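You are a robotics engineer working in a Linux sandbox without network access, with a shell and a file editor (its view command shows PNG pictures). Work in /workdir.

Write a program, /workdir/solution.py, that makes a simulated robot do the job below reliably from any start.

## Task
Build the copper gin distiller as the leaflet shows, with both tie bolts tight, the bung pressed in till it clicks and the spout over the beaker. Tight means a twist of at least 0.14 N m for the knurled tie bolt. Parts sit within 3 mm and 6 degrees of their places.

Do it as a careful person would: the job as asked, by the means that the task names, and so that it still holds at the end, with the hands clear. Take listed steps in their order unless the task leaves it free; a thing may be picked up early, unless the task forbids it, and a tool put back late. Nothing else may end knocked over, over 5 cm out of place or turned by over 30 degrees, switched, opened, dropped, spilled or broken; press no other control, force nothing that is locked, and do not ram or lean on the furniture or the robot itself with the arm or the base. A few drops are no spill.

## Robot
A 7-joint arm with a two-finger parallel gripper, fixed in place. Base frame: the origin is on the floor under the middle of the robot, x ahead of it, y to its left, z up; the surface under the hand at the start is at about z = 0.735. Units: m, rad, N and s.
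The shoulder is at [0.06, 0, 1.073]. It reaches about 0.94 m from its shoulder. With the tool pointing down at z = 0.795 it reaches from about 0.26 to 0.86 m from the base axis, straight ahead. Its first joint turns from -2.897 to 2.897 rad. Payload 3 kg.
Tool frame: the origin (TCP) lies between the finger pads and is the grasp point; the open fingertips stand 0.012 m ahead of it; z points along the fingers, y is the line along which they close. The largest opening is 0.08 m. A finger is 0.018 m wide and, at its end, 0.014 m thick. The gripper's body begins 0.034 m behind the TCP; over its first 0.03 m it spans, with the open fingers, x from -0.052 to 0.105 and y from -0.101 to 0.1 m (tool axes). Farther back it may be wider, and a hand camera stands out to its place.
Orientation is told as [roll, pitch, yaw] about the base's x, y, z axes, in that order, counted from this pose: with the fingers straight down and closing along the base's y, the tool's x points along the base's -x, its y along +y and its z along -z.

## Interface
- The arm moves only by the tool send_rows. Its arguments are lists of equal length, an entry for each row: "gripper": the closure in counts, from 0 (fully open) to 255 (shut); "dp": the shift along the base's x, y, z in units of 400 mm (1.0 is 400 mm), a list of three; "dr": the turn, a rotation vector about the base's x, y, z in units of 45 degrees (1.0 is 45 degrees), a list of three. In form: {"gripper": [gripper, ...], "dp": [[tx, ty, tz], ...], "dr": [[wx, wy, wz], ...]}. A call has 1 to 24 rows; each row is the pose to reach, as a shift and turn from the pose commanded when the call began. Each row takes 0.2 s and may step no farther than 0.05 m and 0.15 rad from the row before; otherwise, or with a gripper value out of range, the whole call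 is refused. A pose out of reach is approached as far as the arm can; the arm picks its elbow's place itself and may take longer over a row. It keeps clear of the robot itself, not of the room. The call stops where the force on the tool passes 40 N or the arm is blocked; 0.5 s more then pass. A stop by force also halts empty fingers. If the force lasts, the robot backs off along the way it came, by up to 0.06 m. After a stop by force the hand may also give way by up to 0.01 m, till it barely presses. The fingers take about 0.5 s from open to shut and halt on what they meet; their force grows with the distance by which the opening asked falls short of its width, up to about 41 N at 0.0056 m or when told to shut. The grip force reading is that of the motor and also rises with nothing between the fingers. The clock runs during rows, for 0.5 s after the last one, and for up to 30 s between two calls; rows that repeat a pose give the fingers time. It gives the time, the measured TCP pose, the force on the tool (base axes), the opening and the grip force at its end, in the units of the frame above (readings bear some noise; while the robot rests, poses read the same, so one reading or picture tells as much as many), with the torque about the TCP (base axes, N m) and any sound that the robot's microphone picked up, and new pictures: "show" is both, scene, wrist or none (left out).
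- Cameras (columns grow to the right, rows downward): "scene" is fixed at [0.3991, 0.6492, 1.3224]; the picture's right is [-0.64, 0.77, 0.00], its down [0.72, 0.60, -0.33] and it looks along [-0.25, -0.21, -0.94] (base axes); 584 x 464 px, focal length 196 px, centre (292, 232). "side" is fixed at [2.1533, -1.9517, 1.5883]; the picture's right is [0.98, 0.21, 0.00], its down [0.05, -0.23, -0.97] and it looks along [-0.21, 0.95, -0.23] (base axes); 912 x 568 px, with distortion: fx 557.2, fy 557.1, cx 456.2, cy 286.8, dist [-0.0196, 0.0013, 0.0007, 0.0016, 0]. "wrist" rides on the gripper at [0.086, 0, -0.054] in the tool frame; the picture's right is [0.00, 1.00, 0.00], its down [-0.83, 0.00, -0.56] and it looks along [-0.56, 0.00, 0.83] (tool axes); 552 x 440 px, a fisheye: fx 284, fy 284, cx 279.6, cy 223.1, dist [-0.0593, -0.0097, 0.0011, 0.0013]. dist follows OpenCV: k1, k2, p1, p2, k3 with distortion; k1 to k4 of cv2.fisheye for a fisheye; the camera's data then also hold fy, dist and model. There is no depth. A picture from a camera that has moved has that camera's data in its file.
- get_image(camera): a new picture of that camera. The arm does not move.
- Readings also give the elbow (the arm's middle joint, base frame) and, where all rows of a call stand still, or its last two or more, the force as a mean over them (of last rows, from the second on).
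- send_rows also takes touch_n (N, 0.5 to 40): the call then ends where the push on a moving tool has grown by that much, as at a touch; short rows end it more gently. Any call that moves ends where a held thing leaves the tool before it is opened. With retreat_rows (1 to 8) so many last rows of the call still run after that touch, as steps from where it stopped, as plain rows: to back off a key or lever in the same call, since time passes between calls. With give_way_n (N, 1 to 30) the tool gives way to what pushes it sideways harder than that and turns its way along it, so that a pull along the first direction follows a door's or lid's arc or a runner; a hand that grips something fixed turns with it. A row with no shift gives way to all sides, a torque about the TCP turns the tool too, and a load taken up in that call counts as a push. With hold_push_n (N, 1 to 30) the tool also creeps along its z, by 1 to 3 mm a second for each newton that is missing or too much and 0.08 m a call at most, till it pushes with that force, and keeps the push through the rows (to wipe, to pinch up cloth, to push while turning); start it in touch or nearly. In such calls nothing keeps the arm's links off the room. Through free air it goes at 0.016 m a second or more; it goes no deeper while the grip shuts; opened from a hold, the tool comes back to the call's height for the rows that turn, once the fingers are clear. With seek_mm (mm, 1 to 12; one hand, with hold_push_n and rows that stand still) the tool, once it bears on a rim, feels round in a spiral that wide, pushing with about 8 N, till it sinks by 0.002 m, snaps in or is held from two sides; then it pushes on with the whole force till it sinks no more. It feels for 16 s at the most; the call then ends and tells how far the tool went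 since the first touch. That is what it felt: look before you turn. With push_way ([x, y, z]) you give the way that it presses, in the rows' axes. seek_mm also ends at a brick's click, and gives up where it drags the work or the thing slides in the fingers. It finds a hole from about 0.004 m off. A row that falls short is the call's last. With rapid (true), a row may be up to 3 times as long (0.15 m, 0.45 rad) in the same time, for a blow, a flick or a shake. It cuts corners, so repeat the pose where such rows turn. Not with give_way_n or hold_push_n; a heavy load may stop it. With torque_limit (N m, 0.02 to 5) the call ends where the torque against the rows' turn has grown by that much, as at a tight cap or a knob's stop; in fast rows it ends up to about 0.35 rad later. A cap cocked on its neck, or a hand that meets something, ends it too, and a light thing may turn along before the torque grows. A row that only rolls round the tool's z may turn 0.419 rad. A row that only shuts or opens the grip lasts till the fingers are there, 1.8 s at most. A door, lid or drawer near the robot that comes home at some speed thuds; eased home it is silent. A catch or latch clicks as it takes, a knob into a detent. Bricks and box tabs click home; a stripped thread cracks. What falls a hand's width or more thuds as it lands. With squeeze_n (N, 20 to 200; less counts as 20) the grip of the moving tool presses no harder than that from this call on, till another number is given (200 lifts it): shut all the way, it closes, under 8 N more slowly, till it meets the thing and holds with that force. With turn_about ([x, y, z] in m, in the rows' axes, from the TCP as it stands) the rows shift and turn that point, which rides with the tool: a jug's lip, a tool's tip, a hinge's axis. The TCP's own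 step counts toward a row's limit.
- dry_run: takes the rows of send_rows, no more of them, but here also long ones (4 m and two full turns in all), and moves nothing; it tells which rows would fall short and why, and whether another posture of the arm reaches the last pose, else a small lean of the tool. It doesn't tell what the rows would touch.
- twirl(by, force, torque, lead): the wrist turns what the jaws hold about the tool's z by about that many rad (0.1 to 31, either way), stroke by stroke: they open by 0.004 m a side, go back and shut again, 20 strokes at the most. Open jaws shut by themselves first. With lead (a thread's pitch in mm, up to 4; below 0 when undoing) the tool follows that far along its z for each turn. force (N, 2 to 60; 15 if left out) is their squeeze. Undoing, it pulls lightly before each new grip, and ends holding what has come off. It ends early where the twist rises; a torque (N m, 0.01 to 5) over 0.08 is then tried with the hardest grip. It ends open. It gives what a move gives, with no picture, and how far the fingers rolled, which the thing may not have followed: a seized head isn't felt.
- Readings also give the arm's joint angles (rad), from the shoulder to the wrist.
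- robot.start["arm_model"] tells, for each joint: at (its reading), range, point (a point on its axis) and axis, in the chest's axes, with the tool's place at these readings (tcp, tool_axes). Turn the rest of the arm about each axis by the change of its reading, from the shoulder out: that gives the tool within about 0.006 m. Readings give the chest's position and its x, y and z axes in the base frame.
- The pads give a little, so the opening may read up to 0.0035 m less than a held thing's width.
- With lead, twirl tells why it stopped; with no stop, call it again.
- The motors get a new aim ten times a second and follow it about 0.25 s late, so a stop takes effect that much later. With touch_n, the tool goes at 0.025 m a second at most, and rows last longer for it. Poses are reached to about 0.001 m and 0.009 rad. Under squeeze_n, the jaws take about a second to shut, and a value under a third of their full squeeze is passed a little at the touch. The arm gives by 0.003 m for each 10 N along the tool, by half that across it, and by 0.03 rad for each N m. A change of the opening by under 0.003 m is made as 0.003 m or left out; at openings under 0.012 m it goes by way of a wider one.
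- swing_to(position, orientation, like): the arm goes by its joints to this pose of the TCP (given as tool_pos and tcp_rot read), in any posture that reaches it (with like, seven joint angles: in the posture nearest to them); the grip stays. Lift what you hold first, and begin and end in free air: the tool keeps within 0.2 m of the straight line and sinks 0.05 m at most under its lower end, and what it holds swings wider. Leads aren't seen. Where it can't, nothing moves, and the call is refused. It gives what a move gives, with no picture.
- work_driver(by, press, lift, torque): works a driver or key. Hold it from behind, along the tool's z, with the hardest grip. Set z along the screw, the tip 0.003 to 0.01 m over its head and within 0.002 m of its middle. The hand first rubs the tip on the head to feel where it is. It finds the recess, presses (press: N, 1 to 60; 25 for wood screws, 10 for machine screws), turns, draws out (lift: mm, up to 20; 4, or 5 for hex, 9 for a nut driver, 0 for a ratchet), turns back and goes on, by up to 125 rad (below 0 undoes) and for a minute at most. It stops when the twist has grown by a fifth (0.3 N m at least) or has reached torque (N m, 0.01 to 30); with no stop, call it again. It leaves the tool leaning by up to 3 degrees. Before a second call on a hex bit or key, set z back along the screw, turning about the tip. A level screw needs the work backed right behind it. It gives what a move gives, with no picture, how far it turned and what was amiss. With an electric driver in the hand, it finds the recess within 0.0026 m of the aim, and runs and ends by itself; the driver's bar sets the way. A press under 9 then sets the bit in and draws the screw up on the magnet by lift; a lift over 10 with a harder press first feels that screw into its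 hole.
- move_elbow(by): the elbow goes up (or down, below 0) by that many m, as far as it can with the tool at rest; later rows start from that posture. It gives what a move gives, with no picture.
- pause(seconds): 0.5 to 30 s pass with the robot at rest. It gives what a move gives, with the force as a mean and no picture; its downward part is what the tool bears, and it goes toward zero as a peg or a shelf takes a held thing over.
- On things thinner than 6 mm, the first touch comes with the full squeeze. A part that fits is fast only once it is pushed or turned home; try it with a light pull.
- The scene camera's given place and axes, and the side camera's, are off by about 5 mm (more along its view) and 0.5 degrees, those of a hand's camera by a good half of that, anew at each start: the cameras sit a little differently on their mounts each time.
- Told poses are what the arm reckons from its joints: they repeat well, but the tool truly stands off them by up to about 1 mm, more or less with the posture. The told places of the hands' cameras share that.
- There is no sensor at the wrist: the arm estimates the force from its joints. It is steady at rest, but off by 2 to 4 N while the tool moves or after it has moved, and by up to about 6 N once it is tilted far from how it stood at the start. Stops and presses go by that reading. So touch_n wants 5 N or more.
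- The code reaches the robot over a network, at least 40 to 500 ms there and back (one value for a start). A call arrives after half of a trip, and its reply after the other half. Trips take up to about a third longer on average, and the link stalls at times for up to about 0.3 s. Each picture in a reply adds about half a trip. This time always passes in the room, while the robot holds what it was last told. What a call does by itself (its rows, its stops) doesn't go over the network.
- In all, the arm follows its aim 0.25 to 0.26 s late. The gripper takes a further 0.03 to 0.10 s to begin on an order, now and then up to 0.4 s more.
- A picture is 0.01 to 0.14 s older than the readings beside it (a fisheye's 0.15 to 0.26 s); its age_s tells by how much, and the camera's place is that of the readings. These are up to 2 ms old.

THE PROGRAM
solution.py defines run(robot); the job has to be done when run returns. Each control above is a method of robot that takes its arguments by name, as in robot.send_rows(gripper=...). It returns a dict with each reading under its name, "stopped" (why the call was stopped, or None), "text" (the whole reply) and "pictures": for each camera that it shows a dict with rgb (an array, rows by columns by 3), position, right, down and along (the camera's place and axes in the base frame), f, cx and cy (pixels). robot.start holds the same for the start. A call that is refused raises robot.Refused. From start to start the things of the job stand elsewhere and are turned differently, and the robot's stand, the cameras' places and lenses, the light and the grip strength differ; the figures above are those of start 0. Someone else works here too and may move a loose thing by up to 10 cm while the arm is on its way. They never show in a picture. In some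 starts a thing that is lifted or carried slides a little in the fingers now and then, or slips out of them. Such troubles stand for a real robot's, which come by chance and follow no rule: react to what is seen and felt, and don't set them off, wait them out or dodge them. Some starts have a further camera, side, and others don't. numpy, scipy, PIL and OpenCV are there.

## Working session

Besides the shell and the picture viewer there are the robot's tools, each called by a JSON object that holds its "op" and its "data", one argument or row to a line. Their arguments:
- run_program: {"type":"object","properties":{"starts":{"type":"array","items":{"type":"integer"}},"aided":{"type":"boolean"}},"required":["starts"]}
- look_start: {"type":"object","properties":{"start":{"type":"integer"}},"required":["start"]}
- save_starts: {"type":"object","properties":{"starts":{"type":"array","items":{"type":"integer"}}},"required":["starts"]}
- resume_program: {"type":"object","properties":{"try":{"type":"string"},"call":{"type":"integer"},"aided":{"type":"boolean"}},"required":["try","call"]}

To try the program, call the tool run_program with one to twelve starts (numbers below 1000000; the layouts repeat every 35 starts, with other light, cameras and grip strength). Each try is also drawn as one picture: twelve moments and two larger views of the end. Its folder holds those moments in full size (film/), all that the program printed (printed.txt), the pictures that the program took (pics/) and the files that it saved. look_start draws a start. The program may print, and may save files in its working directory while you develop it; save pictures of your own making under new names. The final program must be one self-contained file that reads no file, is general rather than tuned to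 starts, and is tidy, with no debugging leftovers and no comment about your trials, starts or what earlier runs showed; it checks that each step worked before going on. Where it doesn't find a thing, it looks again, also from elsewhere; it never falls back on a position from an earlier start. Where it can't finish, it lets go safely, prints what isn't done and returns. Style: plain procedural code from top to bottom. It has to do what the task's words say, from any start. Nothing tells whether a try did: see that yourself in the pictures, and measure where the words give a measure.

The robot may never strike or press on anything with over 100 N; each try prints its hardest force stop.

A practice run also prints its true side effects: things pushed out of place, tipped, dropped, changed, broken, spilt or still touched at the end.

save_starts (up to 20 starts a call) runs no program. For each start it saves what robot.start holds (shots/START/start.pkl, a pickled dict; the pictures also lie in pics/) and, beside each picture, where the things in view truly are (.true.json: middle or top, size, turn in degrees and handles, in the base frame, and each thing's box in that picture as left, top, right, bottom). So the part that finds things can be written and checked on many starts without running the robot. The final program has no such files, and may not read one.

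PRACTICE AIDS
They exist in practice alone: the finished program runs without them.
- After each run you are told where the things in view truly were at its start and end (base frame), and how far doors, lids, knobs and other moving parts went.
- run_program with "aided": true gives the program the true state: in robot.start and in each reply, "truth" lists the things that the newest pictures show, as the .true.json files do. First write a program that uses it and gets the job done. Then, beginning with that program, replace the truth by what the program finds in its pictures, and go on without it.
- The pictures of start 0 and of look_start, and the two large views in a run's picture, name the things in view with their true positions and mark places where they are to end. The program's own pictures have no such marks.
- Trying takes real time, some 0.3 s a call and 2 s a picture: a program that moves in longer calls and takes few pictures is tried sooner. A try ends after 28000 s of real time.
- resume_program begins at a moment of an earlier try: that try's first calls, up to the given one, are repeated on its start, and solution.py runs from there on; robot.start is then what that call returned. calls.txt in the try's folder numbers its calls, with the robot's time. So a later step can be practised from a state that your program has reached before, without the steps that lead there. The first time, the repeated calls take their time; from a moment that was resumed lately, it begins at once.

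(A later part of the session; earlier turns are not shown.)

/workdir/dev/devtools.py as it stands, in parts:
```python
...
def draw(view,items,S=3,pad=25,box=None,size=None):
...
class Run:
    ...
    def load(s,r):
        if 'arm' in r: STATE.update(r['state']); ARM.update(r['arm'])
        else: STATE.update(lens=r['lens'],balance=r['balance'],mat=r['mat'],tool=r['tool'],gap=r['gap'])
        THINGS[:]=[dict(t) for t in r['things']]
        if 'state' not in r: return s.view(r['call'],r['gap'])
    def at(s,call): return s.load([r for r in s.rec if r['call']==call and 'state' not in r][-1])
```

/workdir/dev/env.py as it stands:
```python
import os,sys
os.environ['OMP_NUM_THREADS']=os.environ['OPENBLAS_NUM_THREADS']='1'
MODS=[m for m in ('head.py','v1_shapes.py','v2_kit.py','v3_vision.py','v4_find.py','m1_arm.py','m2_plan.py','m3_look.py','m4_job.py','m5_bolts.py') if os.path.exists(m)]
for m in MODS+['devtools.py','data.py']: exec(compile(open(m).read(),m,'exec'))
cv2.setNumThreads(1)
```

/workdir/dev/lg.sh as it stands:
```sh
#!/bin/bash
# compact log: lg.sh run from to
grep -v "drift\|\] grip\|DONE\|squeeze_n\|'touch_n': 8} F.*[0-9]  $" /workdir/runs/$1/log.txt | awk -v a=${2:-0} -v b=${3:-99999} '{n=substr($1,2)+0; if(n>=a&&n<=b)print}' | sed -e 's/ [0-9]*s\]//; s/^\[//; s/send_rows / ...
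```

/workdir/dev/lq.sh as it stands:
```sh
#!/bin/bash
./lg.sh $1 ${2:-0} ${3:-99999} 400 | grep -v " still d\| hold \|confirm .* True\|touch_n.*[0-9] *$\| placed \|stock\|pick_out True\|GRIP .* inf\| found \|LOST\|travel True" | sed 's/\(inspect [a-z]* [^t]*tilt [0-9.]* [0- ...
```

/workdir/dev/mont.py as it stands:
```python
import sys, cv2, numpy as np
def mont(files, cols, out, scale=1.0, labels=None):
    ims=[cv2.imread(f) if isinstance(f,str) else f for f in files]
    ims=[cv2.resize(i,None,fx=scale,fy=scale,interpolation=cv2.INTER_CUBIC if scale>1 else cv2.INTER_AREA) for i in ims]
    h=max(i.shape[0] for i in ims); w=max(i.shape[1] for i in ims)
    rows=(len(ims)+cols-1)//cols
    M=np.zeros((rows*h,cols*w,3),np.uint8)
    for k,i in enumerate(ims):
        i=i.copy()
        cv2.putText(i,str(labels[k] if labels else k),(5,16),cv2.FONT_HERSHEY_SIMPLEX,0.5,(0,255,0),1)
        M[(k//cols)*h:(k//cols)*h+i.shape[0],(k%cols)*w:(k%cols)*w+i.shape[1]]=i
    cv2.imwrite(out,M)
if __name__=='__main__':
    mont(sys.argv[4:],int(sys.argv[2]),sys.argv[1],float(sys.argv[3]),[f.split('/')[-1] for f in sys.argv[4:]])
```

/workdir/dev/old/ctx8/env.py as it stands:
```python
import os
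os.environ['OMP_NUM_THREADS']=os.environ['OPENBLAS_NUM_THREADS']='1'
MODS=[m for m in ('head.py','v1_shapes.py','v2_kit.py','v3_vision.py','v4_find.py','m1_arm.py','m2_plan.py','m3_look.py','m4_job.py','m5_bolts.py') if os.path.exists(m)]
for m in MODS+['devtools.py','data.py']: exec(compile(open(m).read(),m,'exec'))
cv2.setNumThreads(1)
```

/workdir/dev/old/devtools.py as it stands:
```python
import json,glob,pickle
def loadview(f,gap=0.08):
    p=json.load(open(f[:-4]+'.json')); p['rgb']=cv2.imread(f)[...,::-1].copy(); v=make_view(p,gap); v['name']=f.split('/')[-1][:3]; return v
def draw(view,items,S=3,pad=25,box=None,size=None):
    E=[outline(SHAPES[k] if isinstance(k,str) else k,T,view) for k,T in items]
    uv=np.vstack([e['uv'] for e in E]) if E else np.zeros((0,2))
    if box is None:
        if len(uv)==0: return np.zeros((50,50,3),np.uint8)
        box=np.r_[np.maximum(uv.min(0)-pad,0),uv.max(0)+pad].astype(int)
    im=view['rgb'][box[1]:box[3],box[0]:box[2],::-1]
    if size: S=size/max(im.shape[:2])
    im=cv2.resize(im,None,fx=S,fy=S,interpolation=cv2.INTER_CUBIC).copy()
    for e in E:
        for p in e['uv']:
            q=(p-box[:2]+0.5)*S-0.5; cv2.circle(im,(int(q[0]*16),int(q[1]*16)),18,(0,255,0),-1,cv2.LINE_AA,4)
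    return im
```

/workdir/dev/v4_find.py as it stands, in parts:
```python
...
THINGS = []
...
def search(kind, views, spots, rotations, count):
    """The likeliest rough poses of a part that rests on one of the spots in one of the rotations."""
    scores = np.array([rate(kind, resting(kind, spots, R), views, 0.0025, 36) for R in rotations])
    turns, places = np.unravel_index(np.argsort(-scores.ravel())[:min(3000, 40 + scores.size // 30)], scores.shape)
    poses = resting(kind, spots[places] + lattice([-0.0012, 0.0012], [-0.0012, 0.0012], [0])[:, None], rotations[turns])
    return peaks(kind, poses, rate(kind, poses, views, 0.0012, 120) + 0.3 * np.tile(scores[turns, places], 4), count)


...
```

```bash
cd /workdir/dev; cat v3_vision.py v4_find.py
```

```text
# ---------------------------------------------------------------- pictures

MOUNT = pose([0.0863, 0.0002, -0.0545], np.array([[0, 1, 0], [-0.827, 0, -0.5622], [-0.5622, 0, 0.827]]).T)
STATE = dict(lens=np.eye(4), balance=np.ones(3), failed=[])


def to_pixels(view, c):
    """Pixels of points that are given in the camera's own axes."""
    radial = np.hypot(c[..., 0], c[..., 1]) + 1e-9
    angle = np.arctan2(radial, c[..., 2])
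    k, a2 = view['dist'], angle * angle
    scale = angle * (1 + a2 * (k[0] + a2 * (k[1] + a2 * (k[2] + a2 * k[3])))) / radial
    return np.stack([view['cx'] + view['f'] * scale * c[..., 0], view['cy'] + view['fy'] * scale * c[..., 1]], -1)


def camera(view):
    return view['told'] @ STATE['lens']


def project(view, points):
    return to_pixels(view, carry(inverse(camera(view)), points))


def paint(mask, pixels, value, margin):
    corners = cv2.convexHull(np.round(pixels).astype(np.int32))
    cv2.fillConvexPoly(mask, corners, value)
    cv2.polylines(mask, [corners], True, value, 2 * margin)


def make_view(picture, gap):
    """A wrist picture with its edges, its materials and a mask: 2 for the room, 1 for the fingers, 0 for the rest."""
    axes = Rotation.from_matrix(np.array([picture['right'], picture['down'], picture['along']]).T).as_matrix()
    view = {key: picture[key] for key in ('f', 'fy', 'cx', 'cy', 'dist')}
    rgb = cv2.GaussianBlur(np.asarray(picture['rgb'], np.float32), (0, 0), 0.6)
    gx, gy = cv2.Sobel(rgb, -1, 1, 0) / 8, cv2.Sobel(rgb, -1, 0, 1) / 8
    doubled = np.stack([(gx * gx - gy * gy).sum(-1), 2 * (gx * gy).sum(-1)], -1)
    size = np.linalg.norm(doubled, axis=-1) + 1e-6
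    contrast = np.sqrt(size) / (rgb.mean(-1) + 25)
    crisp = np.maximum(0, contrast - 0.6 * cv2.GaussianBlur(contrast, (0, 0), 2.5) - 0.004)
    view.update(told=pose(picture['position'], axes), gap=gap, rgb=rgb, blur=None,
                edges=doubled * (crisp / (crisp + 0.015) / size)[..., None])
    mask = np.zeros(rgb.shape[:2], np.uint8)
    cv2.circle(mask[:-5, :-5], (round(view['cx']), round(view['cy'])), round(0.93 * view['f']), 2, -1)
    mask[:5], mask[:, :5] = 0, 0
    from_tool = inverse(MOUNT @ STATE['lens'])
    brink = to_pixels(view, np.array([[-1, y, 0.28] for y in np.linspace(-2, 2, 25)]) @ from_tool[:3, :3].T)
    cv2.fillPoly(mask, [np.vstack([brink, brink[::-1] + [0, 400]]).astype(np.int32)], 0)
    fingers = np.full_like(mask, 2)
    for side in (-1, 1):
        for y0, y1, z0, z1 in ((0, 0.0155, -0.009, 0.012), (0.008, 0.023, -0.02, -0.008), (0.009, 0.028, -0.04, -0.02)):
            corners = lattice([-0.0105, 0.0105], side * (gap / 2 + np.array([y0, y1])), [z0, z1])
            paint(fingers, to_pixels(view, carry(from_tool, corners)), 1, 2)
    view.update(mask=np.minimum(mask, fingers), known=np.full(mask.shape, 9, np.float32))
    sort_colours(view)
    return view


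def sort_colours(view):
    hue, saturation, value = cv2.split(cv2.cvtColor((view['rgb'] * STATE['balance']).astype(np.float32), cv2.COLOR_RGB2HSV))
    hue = (hue + 90) % 360 - 90
    vivid = ramp(saturation + 0.0009 * (value - 150), 0.48, 0.6) * ramp(value, 12, 30)
    glare = 0.6 * ramp(view['rgb'].max(-1), 225, 248)
    bright = np.maximum(ramp(value / (cv2.blur(value, (41, 41)) + 1), 1.0, 1.25), ramp(value, 170, 220))
    grey = ramp(saturation, 0.3, 0.15)
    colours = [np.maximum(vivid * ramp(hue, 6, 11) * ramp(hue, 34, 27), glare),
               np.maximum(vivid * ramp(hue, 27, 35) * ramp(hue, 75, 60), glare),
               vivid * ramp(hue, -25, -12) * ramp(hue, 12, 7),
               bright * grey, (0.7 + 0.3 * bright) * grey, 1 - vivid, np.ones_like(hue)]
    view['colours'] = np.rint(255 * np.stack(colours, -1)).astype(np.uint8)


def pixel_index(view, c):
    """For points in the camera's axes: the flat index of each one's pixel, and the mask value that it needs to be seen."""
    rows, columns = view['mask'].shape
    uv = np.rint(to_pixels(view, c)).astype(np.int32)
    index = np.clip(uv[..., 1], 0, rows - 1) * columns + np.clip(uv[..., 0], 0, columns - 1)
    return index * (c[..., 2] > 0), 1 + (np.abs(c[..., 0]) > view['gap'] / 2 - 0.001)


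def in_sight(view, points):
    index, need = pixel_index(view, carry(inverse(camera(view)), points))
    return view['mask'].ravel()[index] >= need


def sample(image, uv):
    return cv2.remap(image, uv.astype(np.float32), None, cv2.INTER_LINEAR)


def inside(shape, points):
    """Which points, given in the shape's axes, lie within its turned bodies."""
    points, out = (1000 * points).astype(np.float32), np.zeros(points.shape[:-1], bool)
    for x, y, low, grid in shape['solids']:
        r = (np.hypot(points[..., 0] - x, points[..., 1] - y) * 4).astype(int)
        z = ((points[..., 2] - low) * 4 + 1).astype(int)
        out |= grid[np.clip(z, 0, len(grid) - 1), np.minimum(r, grid.shape[1] - 1)]
    return out


def hidden(shape, points, eye):
    """Which points the shape hides from the eye; both are given in the shape's axes."""
    steps = np.cumsum(0.001 + 0.0002 * np.arange(32))
    return inside(shape, points[:, None] + unit(eye - points)[:, None] * steps[:, None]).any(1)


def screened(view, points, screens):
    """Which points lie behind the screens, things that are given as (kind, pose)."""
    out = np.zeros(len(points), bool)
    for kind, T in screens:
        out |= hidden(SHAPES[kind], carry(inverse(T), points), carry(inverse(T), camera(view)[:3, 3]))
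    return out


def outline(shape, eye):
    """The edges that a shape shows to an eye, as rows of point, direction and weight."""
    parts, line = [shape['rims']], shape['lines']
    x, y, r, z, slope = shape['flanks'].T
    cosine = (r + slope * (eye[2] - z)) / (np.hypot(eye[0] - x, eye[1] - y) + 1e-9)
    across = unit(np.cross(line[:, 3:6], eye - line[:, :3])) * line[:, 6:]
    for side in (-1, 1):
        a = np.arctan2(eye[1] - y, eye[0] - x) + side * np.arccos(np.clip(cosine, -1, 1))
        along = unit(np.stack([slope * np.cos(a), slope * np.sin(a), np.ones_like(a)], -1))
        parts.append(np.c_[x + r * np.cos(a), y + r * np.sin(a), z, along, np.ones_like(a)][np.abs(cosine) < 0.95])
        parts.append(np.c_[line[:, :3] + side * across, line[:, 3:6], np.where(line[:, 6] > 0, 1, 0.5)])
    edge = np.vstack(parts)
    edge[:, 6] *= np.linalg.norm(np.cross(edge[:, 3:6], unit(eye - edge[:, :3])), axis=1)
    return edge[~hidden(shape, edge[:, :3], eye)]


def sketch(shape, key):
    """A few edge and skin points of a shape as seen from a rounded direction and distance."""
    if key not in shape['sketches']:
        *way, far = np.unravel_index(key, (13, 13, 13, 16))
        eye = shape['middle'] + unit(np.array(way) - 6) * 0.05 * 1.5 ** far
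        skin = shape['skin'][(unit(eye - shape['skin'][:, :3]) * shape['skin'][:, 3:6]).sum(1) > 0.3]
        skin = spread(skin[skin[:, 6] != ANY] if (skin[:, 6] != ANY).any() else shape['skin'], 90)
        skin = skin[np.argsort(hidden(shape, skin[:, :3], eye), kind='stable')[:24]]
        edge = outline(shape, eye)
        shape['sketches'][key] = np.vstack([skin, spread(edge, 232) if len(edge) else np.zeros((232, 7))]).astype(np.float32)
    return shape['sketches'][key]


def edge_field(view, blur):
    if view['blur'] != blur:
        field = cv2.GaussianBlur(view['edges'], (0, 0), blur) * np.float32(1 + 0.45 * blur)
        size = np.maximum(1, cv2.magnitude(*cv2.split(field)))
        view.update(blur=blur, field=(field / size[..., None]).reshape(-1, 2).astype(np.float16))
    return view['field']


def rate(kind, poses, views, slack=0.002, points=48, tint=0.85, screens=()):
    """How well each pose of a part matches the views, 0 to 1, by its edges (within the slack) and its colours."""
    shape = SHAPES[kind]
    sums = np.zeros((5, len(poses)))
    for view in views:
        local = (inverse(camera(view)) @ poses)[:, :3].astype(np.float32)
        centre = local[:, :, :3] @ shape['middle'] + local[:, :, 3]
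        distance = np.linalg.norm(centre, axis=1)
        some = np.flatnonzero((centre[:, 2] > 0.55 * distance) & (distance < 0.5 + 3 * np.ptp(shape['hull'][:, 0])))
        if not len(some):
            continue
        blur = float(np.clip(1.5 ** np.round(np.log(slack * view['f'] / distance[some].min()) / np.log(1.5)), 0.45, 8))
        for part in np.array_split(some, len(some) * points // 60000 + 1):
            R, far = local[part, :, :3], distance[part]
            way = np.rint(-6 * (centre[part, None] @ R)[:, 0] / far[:, None]).astype(int) + 6
            keys, which = np.unique(np.ravel_multi_index((*way.T, np.rint(np.log(far / 0.05) / 0.405).astype(int)),
                                                         (13, 13, 13, 16), mode='clip'), return_inverse=True)
            rows = np.array([sketch(shape, key)[:24 + points] for key in keys])[which]
            c = rows[..., :3] @ R.transpose(0, 2, 1) + local[part, None, :, 3]
            index, need = pixel_index(view, c)
            seen = (view['mask'].ravel()[index] >= need) * (0.3 / far[:, None]) ** 1.5
            if screens:
                seen *= ~screened(view, carry(camera(view), c.reshape(-1, 3)), screens).reshape(seen.shape)
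            free = view['known'].ravel()[index] > c[..., 2]
            seen *= 0.4 + 0.6 * free
            colour = view['colours'].reshape(-1, ANY + 1)[index[:, :24], rows[:, :24, 6].astype(int)] * free[:, :24] / 255
            c, along = c[:, 24:], rows[:, 24:, 3:6] @ R.transpose(0, 2, 1)
            shrink = along[..., 2] / (far[:, None].astype(np.float32) + c[..., 2])
            tx, ty = along[..., 0] - shrink * c[..., 0], along[..., 1] - shrink * c[..., 1]
            field = edge_field(view, blur)[index[:, 24:]] * free[:, 24:, None]
            edge = (field[..., 0] * (ty * ty - tx * tx) - 2 * field[..., 1] * tx * ty) / (tx * tx + ty * ty + 1e-9)
            weight = seen[:, 24:] * rows[:, 24:, 6]
            sums[:4, part] += [(weight * edge).mean(1), weight.mean(1), (seen[:, :24] * colour).mean(1), seen[:, :24].mean(1)]
    return np.maximum(0, sums[0] / (sums[1] + 0.25)) * (1 - tint + tint * sums[2] / (sums[3] + 0.05))


def edge_misses(kind, T, view, reach, screens=()):
    """For the outline of a part at pose T: its points, how far the picture's edges lie beside them (pixels),
    how that changes as a point shifts, and weights."""
    shape, eye = SHAPES[kind], camera(view)[:3, 3]
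    edge = outline(shape, carry(inverse(T), eye))
    points = carry(T, edge[:, :3])
    keep = in_sight(view, points) & ~screened(view, points, screens)
    points, edge = points[keep], edge[keep]
    if not len(points):
        return points, np.zeros(0), points, np.zeros(0)
    uv = project(view, points)
    rates = np.stack([(project(view, points + 1e-5 * axis) - uv) / 1e-5 for axis in np.eye(3)], -1)
    tangent = unit((rates @ (edge[:, 3:6] @ T[:3, :3].T)[..., None])[..., 0])
    normal = tangent[:, ::-1] * [1, -1]
    steps = np.arange(-reach - 1.5, reach + 1.51, 0.5)
    across = uv[:, None] + normal[:, None] * steps[:, None]
    colours = sum(sample(view['rgb'], across + k * tangent[:, None]) for k in (-1.2, 0, 1.2)) / 3
    rise, steps = np.linalg.norm(colours[:, 4:] - colours[:, :-4], axis=-1), steps[2:-2]
    contrast = rise / (colours[:, 2:-2].mean(-1) + 25)
    peak = (rise[:, 1:-1] >= rise[:, :-2]) & (rise[:, 1:-1] > rise[:, 2:])
    merit = peak * np.sqrt(contrast[:, 1:-1]) * np.exp(-0.5 * (steps[1:-1] / (0.7 * reach)) ** 2)
    k, n = merit.argmax(1) + 1, np.arange(len(uv))
    a, b, c = rise[n, k - 1], rise[n, k], rise[n, k + 1]
    miss = steps[k] + 0.25 * np.clip((a - c) / np.minimum(a - 2 * b + c, -1e-6), -1, 1)
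    weight = edge[:, 6] * (merit.max(1) > 0) * ramp(contrast[n, k], 0.03, 0.2) / (1 + (miss / (0.35 * reach)) ** 2) ** 2
    return points, miss, (normal[:, None] @ rates)[:, 0], weight


def fit(kind, T, views, freedom=(0.005, 0.005, 0.003, 0.2, 0.2, 0.2), reaches=(4, 3, 3, 2, 2, 2), screens=(), lens=False):
    """The pose near T whose outline lies best on the views' edges. Freedom is how far it may shift and turn
    (six sizes, or a matrix with such moves as its columns). With lens, the camera's seat on the hand is fitted too."""
    moves = np.diag(freedom) if np.ndim(freedom) == 1 else np.asarray(freedom)
    seat = np.array([0.004] * 3 + [0.006] * 3) * lens
    total = np.zeros(moves.shape[1] + 6)
    for reach in reaches:
        H, g, centre = np.eye(len(total)), -total, carry(T, SHAPES[kind]['middle'])
        for view in views:
            points, miss, rates, weight = edge_misses(kind, T, view, reach, screens)
            eye = camera(view)
            J = np.hstack([np.hstack([rates, np.cross(points - centre, rates)]) @ moves,
                           -seat * np.hstack([rates @ eye[:3, :3], np.cross(points - eye[:3, 3], rates) @ eye[:3, :3]])])
            H, g = H + 0.4 * (J.T * weight) @ J, g + 0.4 * (J.T * weight) @ miss
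        step = np.linalg.solve(H, g)
        total, change = total + step, moves @ step[:-6]
        T = pose(centre + change[:3], turn(change[3:])) @ shifted(T, -centre)
        STATE['lens'] = STATE['lens'] @ pose(seat[:3] * step[-6:-3], turn(seat[3:] * step[-3:]))
    return T


# ---------------------------------------------------------------- finding things

THINGS = []


def ground(points):
    """The height of the table, the mat, its pads, the still's board or its boiler under points."""
    x, y, _ = np.moveaxis(carry(inverse(STATE['mat']), points), -1, 0)
    level = np.full(x.shape, -MAT_HEIGHT)
    for (x0, x1, y0, y1), height in ((MAT, 0), (BOARD, BOARD_HEIGHT)):
        level[(x > x0) & (x < x1) & (y > y0) & (y < y1)] = height
    for px, py, radius, height in [(*pad, PAD_RADIUS, PAD_HEIGHT) for pad in PADS] + [(0, 0, BOILER_RADIUS, BOILER_HEIGHT)]:
        level[np.hypot(x - px, y - py) < radius] = height
    return STATE['mat'][2, 3] + level


def height_over_ground(poses, points):
    """For each pose, how high over the ground the lowest of the points is that ride with it."""
    points = (poses[:, :3, :3] @ points.T + poses[:, :3, 3:]).transpose(0, 2, 1)
    return (points[..., 2] - ground(points)).min(1)


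def table_spots(kind):
    step = 0.003 if size_of(kind) < 0.025 else 0.005
    spots = carry(STATE['mat'], lattice(np.arange(-0.52, 0.57, step), np.arange(TABLE_FRONT, 0.22, step), [0]))
    return np.c_[spots[:, :2], ground(spots)]


def spots_round(kind, centre, radius):
    spots = table_spots(kind)
    far = np.linalg.norm((spots - centre)[:, :2], axis=1)
    return spots[far < far.min() + radius]


def resting(kind, spots, rotations):
    """Poses of a part in the rotations, with its middle over the spots and its lowest point as high as they are."""
    shape = SHAPES[kind]
    shifts = -rotations @ shape['middle']
    shifts[..., 2] = -(rotations[..., 2, :] @ shape['hull'].T).min(-1)
    return pose(spots + shifts, rotations).reshape(-1, 4, 4)


def size_of(kind):
    return np.linalg.norm(SHAPES[kind]['hull'] - SHAPES[kind]['middle'], axis=1).max()


def middle(kind, T):
    return T[..., :3, :3] @ SHAPES[kind]['middle'] + T[..., :3, 3]


def peaks(kind, poses, scores, count, apart=0.015):
    """The best few poses that lie apart from each other."""
    places, scores, best = middle(kind, poses)[:, :2], scores.copy(), []
    while len(best) < count and scores.max() > 0.01:
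        best.append(poses[scores.argmax()])
        scores[np.linalg.norm(places - places[scores.argmax()], axis=1) < apart] = 0
    return best


def judge(kind, T, views, tint=0.85, screens=()):
    return float(rate(kind, T[None], views, 0.0005, 232, tint, screens)[0])


def cover(view, things):
    """Note how far off the view shows known things, so that a search skips what is not well in front of them,
    and blank the long edges of mat and table, between which anything would seem to lie."""
    view['known'][:] = 9
    pieces = [carry(inverse(camera(view)) @ thing['T'], piece) for thing in things for piece in SHAPES[thing['kind']]['pieces']]
    pieces = [c[c[:, 2] > 0.3 * np.linalg.norm(c, axis=1)] for c in pieces]
    for distance, c in sorted([(c[:, 2].min(), c) for c in pieces if len(c)], key=lambda entry: -entry[0]):
        paint(view['known'], to_pixels(view, c), float(distance) - 0.04, 2)
    for y, z, x0, x1 in ((MAT[2], -0.003, *MAT[:2]), (MAT[3], 0, *MAT[:2]), (TABLE_FRONT, -MAT_HEIGHT, -0.7, 0.6)):
        c = carry(inverse(camera(view)) @ STATE['mat'], lattice(np.linspace(x0, x1, 90), [y], [z]))
        line = to_pixels(view, c[c[:, 2] > 0.3 * np.linalg.norm(c, axis=1)])
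        cv2.polylines(view['mask'], [np.round(line).astype(np.int32)], False, 0, 7)


def explain(view, things):
    """Take the outlines of known things out of a view's edges, so that they don't pass for something else."""
    for kind, T in things:
        edge = outline(SHAPES[kind], carry(inverse(T), camera(view)[:3, 3]))
        edge = edge[in_sight(view, carry(T, edge[:, :3]))]
        dashes = project(view, carry(T, edge[:, None, :3] + edge[:, None, 3:6] * [[-0.002], [0.002]]))
        cv2.polylines(view['edges'], list(np.round(dashes).astype(np.int32)), False, (0, 0), 2)
    view['blur'] = None


def find_base(views, level):
    """The still's base, from pictures taken high over the table, and how well it matches."""
    spots = lattice(np.arange(-0.3, 0.95, 0.008), np.arange(-0.9, 0.9, 0.008), [level])
    spots = spots[np.abs(np.hypot(spots[:, 0], spots[:, 1]) - 0.6) < 0.32]
    found = []
    for T in peaks('base', pose(spots), rate('base', pose(spots), views, 0.005), 4, 0.05):
        near = T[:3, 3] + lattice(*[np.arange(-0.012, 0.013, 0.004)] * 2, [0])
        poses = pose(near[:, None], turn_z(np.radians(np.arange(0, 360, 5)))).reshape(-1, 4, 4)
        T = fit('base', poses[rate('base', poses, views, 0.003, 120).argmax()], views, (0.01, 0.01, 0.005, 0, 0, 0.1))
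        found.append((judge('base', T, views), T))
    return max(found, key=lambda entry: entry[0], default=(0, None))


def calibrate(T, views):
    """Fit the base and the camera's true seat on the hand to close pictures from all round."""
    rows, offsets = [np.diag([0.02] * 3 + [0.1] * 3)], [np.zeros(6)]
    for view in views:
        steps = lattice(*[np.arange(-0.012, 0.0121, 0.0015)] * 2, [-0.006, 0, 0.006]) @ camera(view)[:3, :3].T
        seen = shifted(T, steps)[rate('base', shifted(T, steps), [view], 0.001, 200).argmax()]
        seen = fit('base', seen, [view], (0.005, 0.005, 0.005, 0, 0, 0.05))
        rows.append(np.hstack([np.eye(3), -camera(view)[:3, :3]]))
        offsets.append(seen[:3, 3] - T[:3, 3])
    change = np.linalg.lstsq(np.vstack(rows), np.concatenate(offsets), rcond=None)[0]
    STATE['lens'] = STATE['lens'] @ pose(change[3:])
    return fit('base', shifted(T, change[:3]), views, (0.01, 0.01, 0.01, 0, 0, 0.05), (4, 4, 3, 3, 2, 2, 2, 2), lens=True)


def balance_white(views):
    spots = carry(STATE['mat'], lattice(np.linspace(*MAT[:2], 40), np.linspace(MAT[2], -0.09, 10), [0]))
    grey = np.median(np.vstack([sample(view['rgb'], project(view, spots)[None])[0][in_sight(view, spots)] for view in views]), 0)
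    STATE['balance'] = grey.mean() / grey
    for view in views:
        sort_colours(view)


def find_scenery(kind, views, angles):
    """Something large that stands on the table round the mat, or None."""
    B = STATE['mat']
    spots = lattice(np.arange(-0.75, 0.7, 0.01), np.arange(-0.3, 0.45, 0.01), [-MAT_HEIGHT])
    spots = spots[(spots[:, 0] < MAT[0]) | (spots[:, 0] > MAT[1]) | (spots[:, 1] > MAT[3])]
    poses = B @ pose(spots[:, None], turn_z(np.array(angles))).reshape(-1, 4, 4)
    found = [fit(kind, T, views, (0.01, 0.01, 0, 0, 0, 0.1), (8, 6, 4, 3, 2))
             for T in peaks(kind, poses, rate(kind, poses, views, 0.006), 4)]
    return max([(judge(kind, T, views), T) for T in found], key=lambda entry: entry[0], default=(0, None))


def holder_of(kind, T):
    """The point about which a part pivots if it stands in one of its holders, else None."""
    for spot in HOLDERS.get(kind, ()):
        if T[2, 2] > 0.97 and np.linalg.norm(carry(T, spot[2] * UP) - carry(STATE['mat'], spot)) < 0.014:
            return carry(STATE['mat'], spot)
    return None


def in_holders(kind):
    return [STATE['mat'] @ pose([x, y, 0]) for x, y, _ in HOLDERS.get(kind, ())]


def freedom_of(kind, T, shift=0.005, tilt=0.15):
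    """The moves that a fit may make: round parts are not turned about their axis, and a part in a holder pivots in it."""
    moves, pivot = np.zeros((6, 6)), holder_of(kind, T)
    moves[:3, :3], moves[3:, 3:] = shift * np.eye(3), tilt * T[:3, :3] * [1, 1, kind not in ROUND]
    if pivot is not None:
        moves = moves * [0.1, 0.1, 0.3, 0.15 if kind == 'bolt' else 0.6, 0.15, 0.1]
        moves[:3, 3:] = np.cross(moves[3:, 3:].T, middle(kind, T) - pivot).T
    return moves


def nearest(views, point):
    around = point + lattice(*[[-0.008, 0, 0.008]] * 3)
    return sorted([view for view in views if in_sight(view, around).mean() > 0.25],
                  key=lambda view: np.linalg.norm(camera(view)[:3, 3] - point))[:5]


def search(kind, views, spots, rotations, count):
    """The likeliest rough poses of a part that rests on one of the spots in one of the rotations."""
    scores = np.array([rate(kind, resting(kind, spots, R), views, 0.0025, 36) for R in rotations])
    turns, places = np.unravel_index(np.argsort(-scores.ravel())[:min(3000, 40 + scores.size // 30)], scores.shape)
    poses = resting(kind, spots[places] + lattice([-0.0012, 0.0012], [-0.0012, 0.0012], [0])[:, None], rotations[turns])
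    return peaks(kind, poses, rate(kind, poses, views, 0.0012, 120) + 0.3 * np.tile(scores[turns, places], 4), count)


def headings(kind, tilt, spin):
    """The rotations of a part that lies so tilted and turned, all round in steps that suit its size."""
    count = 1 if kind in ROUND and tilt % 180 == 0 else int(size_of(kind) * 1000)
    return turn_z(np.arange(count) * 2 * np.pi / count) @ turn([np.radians(tilt), 0, 0]) @ turn_z(np.radians(spin))


def scatter(kind, T, moves, count):
    """Poses strewn round T within about three times the moves, and how far off each one is."""
    centre = middle(kind, T)
    draws = np.random.default_rng(0).normal(size=(count, moves.shape[1])) * np.linspace(0, 1.8, count)[:, None] ** 0.5
    changes = draws @ moves.T
    return pose(centre + changes[:, :3], turn(changes[:, 3:])) @ shifted(T, -centre), (draws ** 2).sum(1)


def close_in(kind, T, views, screens=()):
    """The best match of a part, however it is tilted, near a rough pose, and its score. Near the ground it rests on that."""
    views, hull = nearest(views, middle(kind, T)), spread(SHAPES[kind]['hull'][::-1], 200)
    grounded = height_over_ground(T[None], hull)[0] < 0.012
    if kind in ('head', 'condenser'):
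        steps = np.arange(-0.008, 0.0081, 0.004)
        poses = (T @ pose(lattice(steps, steps, [0])[:, None], turn_z(np.radians(np.arange(0, 360, 8))))).reshape(-1, 4, 4)
        T = poses[rate(kind, poses, views, 0.002, 160).argmax()]
    for scale in (1, 0.6, 0.3):
        poses = scatter(kind, T, freedom_of(kind, T, 0.003 * scale, min(0.2, 0.008 / size_of(kind)) * scale), 1500)[0]
        poses[:, 2, 3] -= grounded * height_over_ground(poses, hull)
        T = poses[rate(kind, poses, views, 0.0025 * scale, 100).argmax()]
    T = fit(kind, T, views, freedom_of(kind, T, 0.002, 0.1), (3, 2, 2, 2), screens)
    return judge(kind, T, views, screens=screens), T


def refit(kind, T, views, moves, screens=(), bonus=1.04):
    """The best match of a part within about three times the moves from pose T, and its score by edges alone.
    The match nearest to T gets the bonus."""
    poses, offsets = scatter(kind, T, moves, 2500)
    scores = rate(kind, poses, views, 0.0012, 100, 0) - 0.002 * offsets
    found = [fit(kind, start, views, moves * 0.5, (4, 3, 2, 2, 2), screens) for start in (T, *poses[np.argsort(-scores)[:9:3]])]
    scores = np.array([judge(kind, match, views, 0, screens) for match in found])
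    best = (scores * [bonus, 1, 1, 1]).argmax()
    return scores[best], found[best]


def align_spout(T, views):
    """The condenser's pose, turned about its axis to where the views show its spout."""
    spin = np.r_[np.cross(T[:3, 2], middle('spout', T) - T[:3, 3]), T[:3, 2]]
    return refit('spout', T, views, 0.05 * spin[:, None], [('condenser', T)])[1]
```

```bash
cd /workdir/dev; cat tr.py; cat devtools.py | head -60; ls ../shots | head -50 | tr '\n' ' '; ls ../runs/024_start23/pics | tail -12; python - <<'E'
import pickle
d=pickle.load(open('../runs/024_start23/rec.pkl','rb'))
print(len(d['truth']))
k=sorted(d['truth'])[-1]
print(set(t['name'] for k in d['truth'] for t in d['truth'][k]))
E
```

```text
"""tr.py RUN name [from to]: new true poses of things in the mat frame (centre mm, yaw, tilt)"""
import sys,pickle,numpy as np
d=pickle.load(open(f'../runs/{sys.argv[1]}/rec.pkl','rb')); M=[r for r in d['rec'] if 'mat' in r.get('state',r)][0]; M=M.get('state',M)['mat']; I=np.linalg.inv(M)
a,b=(int(sys.argv[3]),int(sys.argv[4])) if len(sys.argv)>3 else (0,1e9); seen=[]
for n,tr in sorted(d['truth'].items()):
    for t in tr:
        if any(w in t['name'] for w in sys.argv[2].split(',')) and a<=n<=b and 'centre' in t:
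            s=np.r_[(I[:3,:3]@np.array(t['centre'])+I[:3,3])*1000,t.get('yaw',0)-np.degrees(np.arctan2(M[1,0],M[0,0])),t.get('tilt',0)]
            if all(np.abs(s-o).max()>1.5 for o in seen): print(n,t['name'],s.round(0).astype(int).tolist()); seen.append(s)
import json,glob,pickle,time
from mont import mont
np.set_printoptions(suppress=True,linewidth=170)
def loadview(f,gap=0.08):
    p=json.load(open(f[:-4]+'.json')); p['rgb']=cv2.imread(f)[...,::-1].copy(); v=make_view(p,gap); v['name']=f.split('/')[-1][:3]; v['raw']=p['rgb']; return v
def draw(view,items,S=3,pad=25,box=None,size=None):
    E=[]
    for k,T in items:
        X=carry(T,outline(SHAPES[k],carry(inverse(T),camera(view)[:3,3]))[:,:3]); E.append(project(view,X[in_sight(view,X)]))
    uv=np.vstack(E) if E else np.zeros((0,2))
    if box is None:
        if len(uv)==0: return np.zeros((50,50,3),np.uint8)
        box=np.r_[np.maximum(uv.min(0)-pad,0),uv.max(0)+pad].astype(int)
    box=np.array(box)
    im=view['raw'][box[1]:box[3],box[0]:box[2],::-1]
    if size: S=size/max(im.shape[:2])
    im=cv2.resize(im,None,fx=S,fy=S,interpolation=cv2.INTER_CUBIC).copy()
    for p in uv:
        q=(p-box[:2]+0.5)*S-0.5; cv2.circle(im,(int(q[0]*16),int(q[1]*16)),14 if S>1.5 else 6,(0,255,0),-1,cv2.LINE_AA,4)
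    return im
class Run:
    def __init__(s,name):
        s.dir=f'../runs/{name}'; d=pickle.load(open(s.dir+'/rec.pkl','rb')); s.rec=d['rec']; s.truth=d['truth']
        s.files=sorted(glob.glob(s.dir+'/pics/*_wrist.png'),key=lambda f:int(f.split('/')[-1].split('_')[0]))[1:]
        s.calls=[int(l.split()[0]) for l in open(s.dir+'/calls.txt') if 'get_image' in l]
        s.calls=s.calls[len(s.calls)-len(s.files):]
    def view(s,call,gap=0.08): 
        v=loadview(s.files[s.calls.index(call)],gap); v['call']=call; return v
    def load(s,r):
        if 'arm' in r: STATE.update(r['state']); ARM.update(r['arm'])
        else: STATE.update(lens=r['lens'],balance=r['balance'],mat=r['mat'],tool=r['tool'],gap=r['gap'])
        THINGS[:]=[dict(t) for t in r['things']]
        if 'state' not in r: return s.view(r['call'],r['gap'])
    def at(s,call): return s.load([r for r in s.rec if r['call']==call and 'state' not in r][-1])
0 1 10 11 12 13 14 15 16 17 18 19 2 20 21 22 23 24 25 26 27 28 29 3 30 31 32 33 34 4 5 6 7 8 9 131_wrist.json
131_wrist.png
141_wrist.json
141_wrist.png
144_wrist.json
144_wrist.png
151_wrist.json
151_wrist.png
153_wrist.json
153_wrist.png
158_wrist.json
158_wrist.png
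144
{'distiller head', 'botanical chamber', 'condenser', 'receiving beaker', 'dial thermometer', 'bubble plate', 'bubble cap', 'swan neck pipe', 'botanical basket', 'sight glass'}
```

```bash
cd /workdir/dev; cat > tmp.py <<'E'
exec(open('env.py').read())
r=Run('024_start23')
ims=[]
for c in (116,119,125,127,132):
    v=r.at(c)
    b=[t for t in THINGS if t['kind']=='bung'][0]
    ims.append(draw(v,[('bung',b['T'])],size=300,pad=35))
mont(ims,5,'m1.png')
E
python tmp.py; cat ../shots/23/pics/*scene.true.json | python -c "
import json,sys
d=json.load(sys.stdin)
for t in (d if isinstance(d,list) else d.get('things',d)): print(t['name'],end='; ')"
```

```text
bubble plate; bubble cap; sight glass; bubble plate; bubble cap; sight glass; bubble plate; bubble cap; sight glass; botanical chamber; botanical basket; distiller head; condenser; swan neck pipe; dial thermometer; receiving beaker; 
```

View /workdir/dev/m1.png

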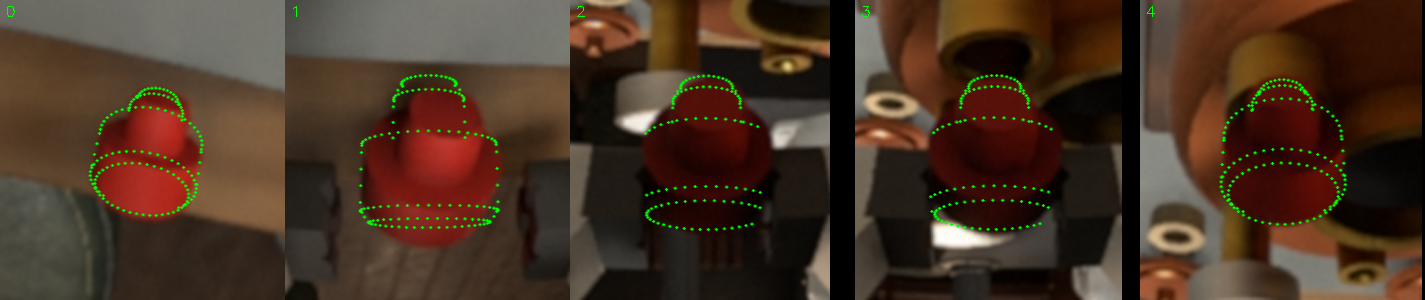

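```bash
cd /workdir/dev; cat > sc.py <<'E'
import sys,glob,re,collections,numpy as np
D=collections.defaultdict(list)
for pat in sys.argv[1:]:
  for f in glob.glob(f'../runs/{pat}*/log.txt'):
    for l in open(f):
        m=re.search(r'\] hold (\w+) ([\d.]+)',l)
        if m: D['hold',m[1]].append(float(m[2]))
        m=re.search(r'\] confirm (\w+) \w+ ([\d.]+)',l)
        if m: D['confirm',m[1]].append(float(m[2]))
        m=re.search(r'REPORT (\w+) placed ([\d.]+)',l)
        if m: D['placed',m[1]].append(float(m[2]))
for k in sorted(D,key=lambda k:k[::-1]): v=np.sort(D[k]); print(*k[::-1],len(v),'low',*v[:5].round(2),'| p20',np.percentile(v,20).round(2),'med',np.median(v).round(2))
E
python sc.py 022 023 024
```

```text
basket confirm 70 low 0.04 0.45 0.46 0.46 0.48 | p20 0.51 med 0.58
basket hold 20 low 0.48 0.49 0.52 0.54 0.54 | p20 0.54 med 0.57
basket placed 10 low 0.44 0.54 0.58 0.58 0.6 | p20 0.57 med 0.6
beaker confirm 44 low 0.02 0.07 0.08 0.39 0.41 | p20 0.46 med 0.54
beaker hold 29 low 0.38 0.41 0.41 0.43 0.44 | p20 0.46 med 0.58
beaker placed 14 low 0.39 0.42 0.44 0.45 0.47 | p20 0.45 med 0.62
bolt confirm 73 low 0.26 0.26 0.28 0.31 0.46 | p20 0.55 med 0.58
bolt hold 140 low 0.35 0.38 0.38 0.38 0.39 | p20 0.45 med 0.52
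bolt placed 18 low 0.3 0.36 0.38 0.39 0.39 | p20 0.39 med 0.47
bung confirm 22 low 0.29 0.53 0.74 0.75 0.76 | p20 0.76 med 0.78
bung hold 23 low 0.19 0.27 0.32 0.55 0.56 | p20 0.56 med 0.59
bung placed 11 low 0.31 0.69 0.7 0.72 0.73 | p20 0.7 med 0.77
cap confirm 116 low 0.05 0.05 0.14 0.42 0.56 | p20 0.69 med 0.75
cap hold 387 low 0.23 0.28 0.28 0.29 0.29 | p20 0.38 med 0.44
cap placed 32 low 0.26 0.52 0.56 0.57 0.59 | p20 0.6 med 0.65
chamber confirm 28 low 0.64 0.64 0.66 0.67 0.68 | p20 0.7 med 0.73
chamber hold 24 low 0.6 0.61 0.62 0.62 0.64 | p20 0.64 med 0.7
chamber placed 12 low 0.64 0.66 0.66 0.69 0.69 | p20 0.67 med 0.71
condenser confirm 38 low 0.44 0.44 0.45 0.45 0.49 | p20 0.51 med 0.57
condenser hold 131 low 0.02 0.06 0.07 0.08 0.08 | p20 0.21 med 0.27
condenser placed 10 low 0.06 0.06 0.44 0.44 0.47 | p20 0.36 med 0.47
glass confirm 72 low 0.58 0.6 0.62 0.63 0.65 | p20 0.69 med 0.74
glass hold 66 low 0.34 0.38 0.57 0.57 0.59 | p20 0.62 med 0.65
glass placed 33 low 0.64 0.64 0.66 0.67 0.67 | p20 0.69 med 0.71
head confirm 28 low 0.05 0.38 0.45 0.48 0.52 | p20 0.52 med 0.62
head hold 22 low 0.5 0.51 0.53 0.53 0.54 | p20 0.54 med 0.56
head placed 11 low 0.49 0.5 0.5 0.5 0.51 | p20 0.5 med 0.52
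pipe confirm 27 low 0.69 0.71 0.72 0.74 0.75 | p20 0.75 med 0.77
pipe hold 26 low 0.45 0.45 0.46 0.48 0.49 | p20 0.49 med 0.6
pipe placed 11 low 0.05 0.06 0.51 0.55 0.58 | p20 0.51 med 0.59
plate confirm 72 low 0.51 0.55 0.56 0.56 0.56 | p20 0.61 med 0.64
plate hold 66 low 0.42 0.47 0.47 0.49 0.51 | p20 0.55 med 0.6
plate placed 33 low 0.47 0.48 0.48 0.48 0.49 | p20 0.5 med 0.55
thermometer confirm 22 low 0.53 0.54 0.55 0.56 0.58 | p20 0.58 med 0.63
thermometer hold 22 low 0.38 0.47 0.49 0.53 0.54 | p20 0.54 med 0.58
thermometer placed 11 low 0.65 0.69 0.72 0.75 0.76 | p20 0.72 med 0.78
```

```bash
cd /workdir/dev; ./lq.sh 024_start22 | grep -v "short -\?0.00[0-2].* True\| knob \|twirl" | tail -32; grep -n "twirl" ../runs/024_start22/log.txt | tail -12 | cut -c1-260
```

```text
0 start 22
123 bung short 0.0068 True
132 bung -0.0 snap
363 basket short 0.0127 False
407 bolt short 0.1399 False
414 bolt short 0.0085 True
445 bolt short 0.1398 False
452 bolt short 0.0088 True
555 turned 46.068 False [-1.6,46.5,78.0] tilt 0.1
642 turned 42.596 True [1.3,-45.9,78.4] tilt 0.6
657 turned 0.035 True [1.4,-46.0,78.6] tilt 0.6
678 turned 4.223 True [-0.8,46.1,77.2] tilt 0.1
697 turned 3.804 True [1.4,-45.9,78.1] tilt 0.6
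726 turned 10.784 True [-0.9,45.9,76.5] tilt 0.1
741 turned 0.541 True [1.4,-45.4,78.1] tilt 0.6
758 turned 2.391 True [-0.7,46.5,77.5] tilt 0.1
777 turned 2.827 True [1.3,-45.5,77.9] tilt 0.6
798 turned 5.2 True [-1.0,46.3,77.4] tilt 0.1
798 FAILED fasten
908 END cpu 224.701855873
428:[795 2037s]    twirl {'force': 15, 'torque': 0.22, 'lead': 1.0} F [-0.1, -0.5, -1.4] M [-0.03, -0.07, -0.09] gap 0.0346 {'fingers rolled': 1.396, 'strokes': 4}  
429:[797 2062s]    twirl {'force': 15, 'torque': 0.22, 'lead': 1.0} F [-0.9, -0.3, -0.7] M [-0.06, -0.02, -0.05] gap 0.0346 {'fingers rolled': 1.012, 'strokes': 4}  the twist at the wrist rose to the torque asked for
433:[808 2091s]    twirl {'force': 15, 'torque': 0.28, 'lead': 1.0} F [0.0, 0.3, 0.9] M [0.06, 0.14, -0.13] gap 0.0336 {'fingers rolled': 1.396, 'strokes': 3}  
435:[819 2114s]    twirl {'force': 15, 'torque': 0.28, 'lead': 1.0} F [0.3, -1.1, -2.4] M [-0.15, -0.01, -0.13] gap 0.0339 {'fingers rolled': 1.396, 'strokes': 2}  
437:[830 2136s]    twirl {'force': 15, 'torque': 0.34, 'lead': 1.0} F [-1.0, -0.4, -1.5] M [-0.04, -0.17, 0.01] gap 0.0339 {'fingers rolled': 1.396, 'strokes': 2}  
439:[841 2158s]    twirl {'force': 15, 'torque': 0.34, 'lead': 1.0} F [-0.1, -0.8, -0.5] M [0.08, 0.07, 0.04] gap 0.0339 {'fingers rolled': 1.396, 'strokes': 2}  
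441:[852 2181s]    twirl {'force': 15, 'torque': 0.42, 'lead': 1.0} F [-0.4, -1.1, -2.4] M [-0.07, 0.11, -0.17] gap 0.0339 {'fingers rolled': 1.396, 'strokes': 2}  
443:[863 2203s]    twirl {'force': 15, 'torque': 0.42, 'lead': 1.0} F [-1.1, -0.7, -0.7] M [0.03, -0.13, -0.08] gap 0.0339 {'fingers rolled': 1.396, 'strokes': 2}  
445:[874 2227s]    twirl {'force': 15, 'torque': 0.5, 'lead': 1.0} F [0.4, -1.7, -1.6] M [-0.05, -0.11, -0.21] gap 0.0339 {'fingers rolled': 1.396, 'strokes': 2}  
447:[885 2249s]    twirl {'force': 15, 'torque': 0.5, 'lead': 1.0} F [0.9, -1.2, -2.0] M [0.01, 0.09, -0.21] gap 0.0339 {'fingers rolled': 1.396, 'strokes': 2}  
449:[896 2272s]    twirl {'force': 15, 'torque': 0.6, 'lead': 1.0} F [-0.5, 0.5, -1.7] M [-0.23, 0.01, -0.09] gap 0.0339 {'fingers rolled': 1.396, 'strokes': 2}  
451:[907 2295s]    twirl {'force': 15, 'torque': 0.6, 'lead': 1.0} F [-1.5, -0.7, -1.3] M [0.09, -0.29, -0.32] gap 0.0339 {'fingers rolled': 1.396, 'strokes': 2}  
```

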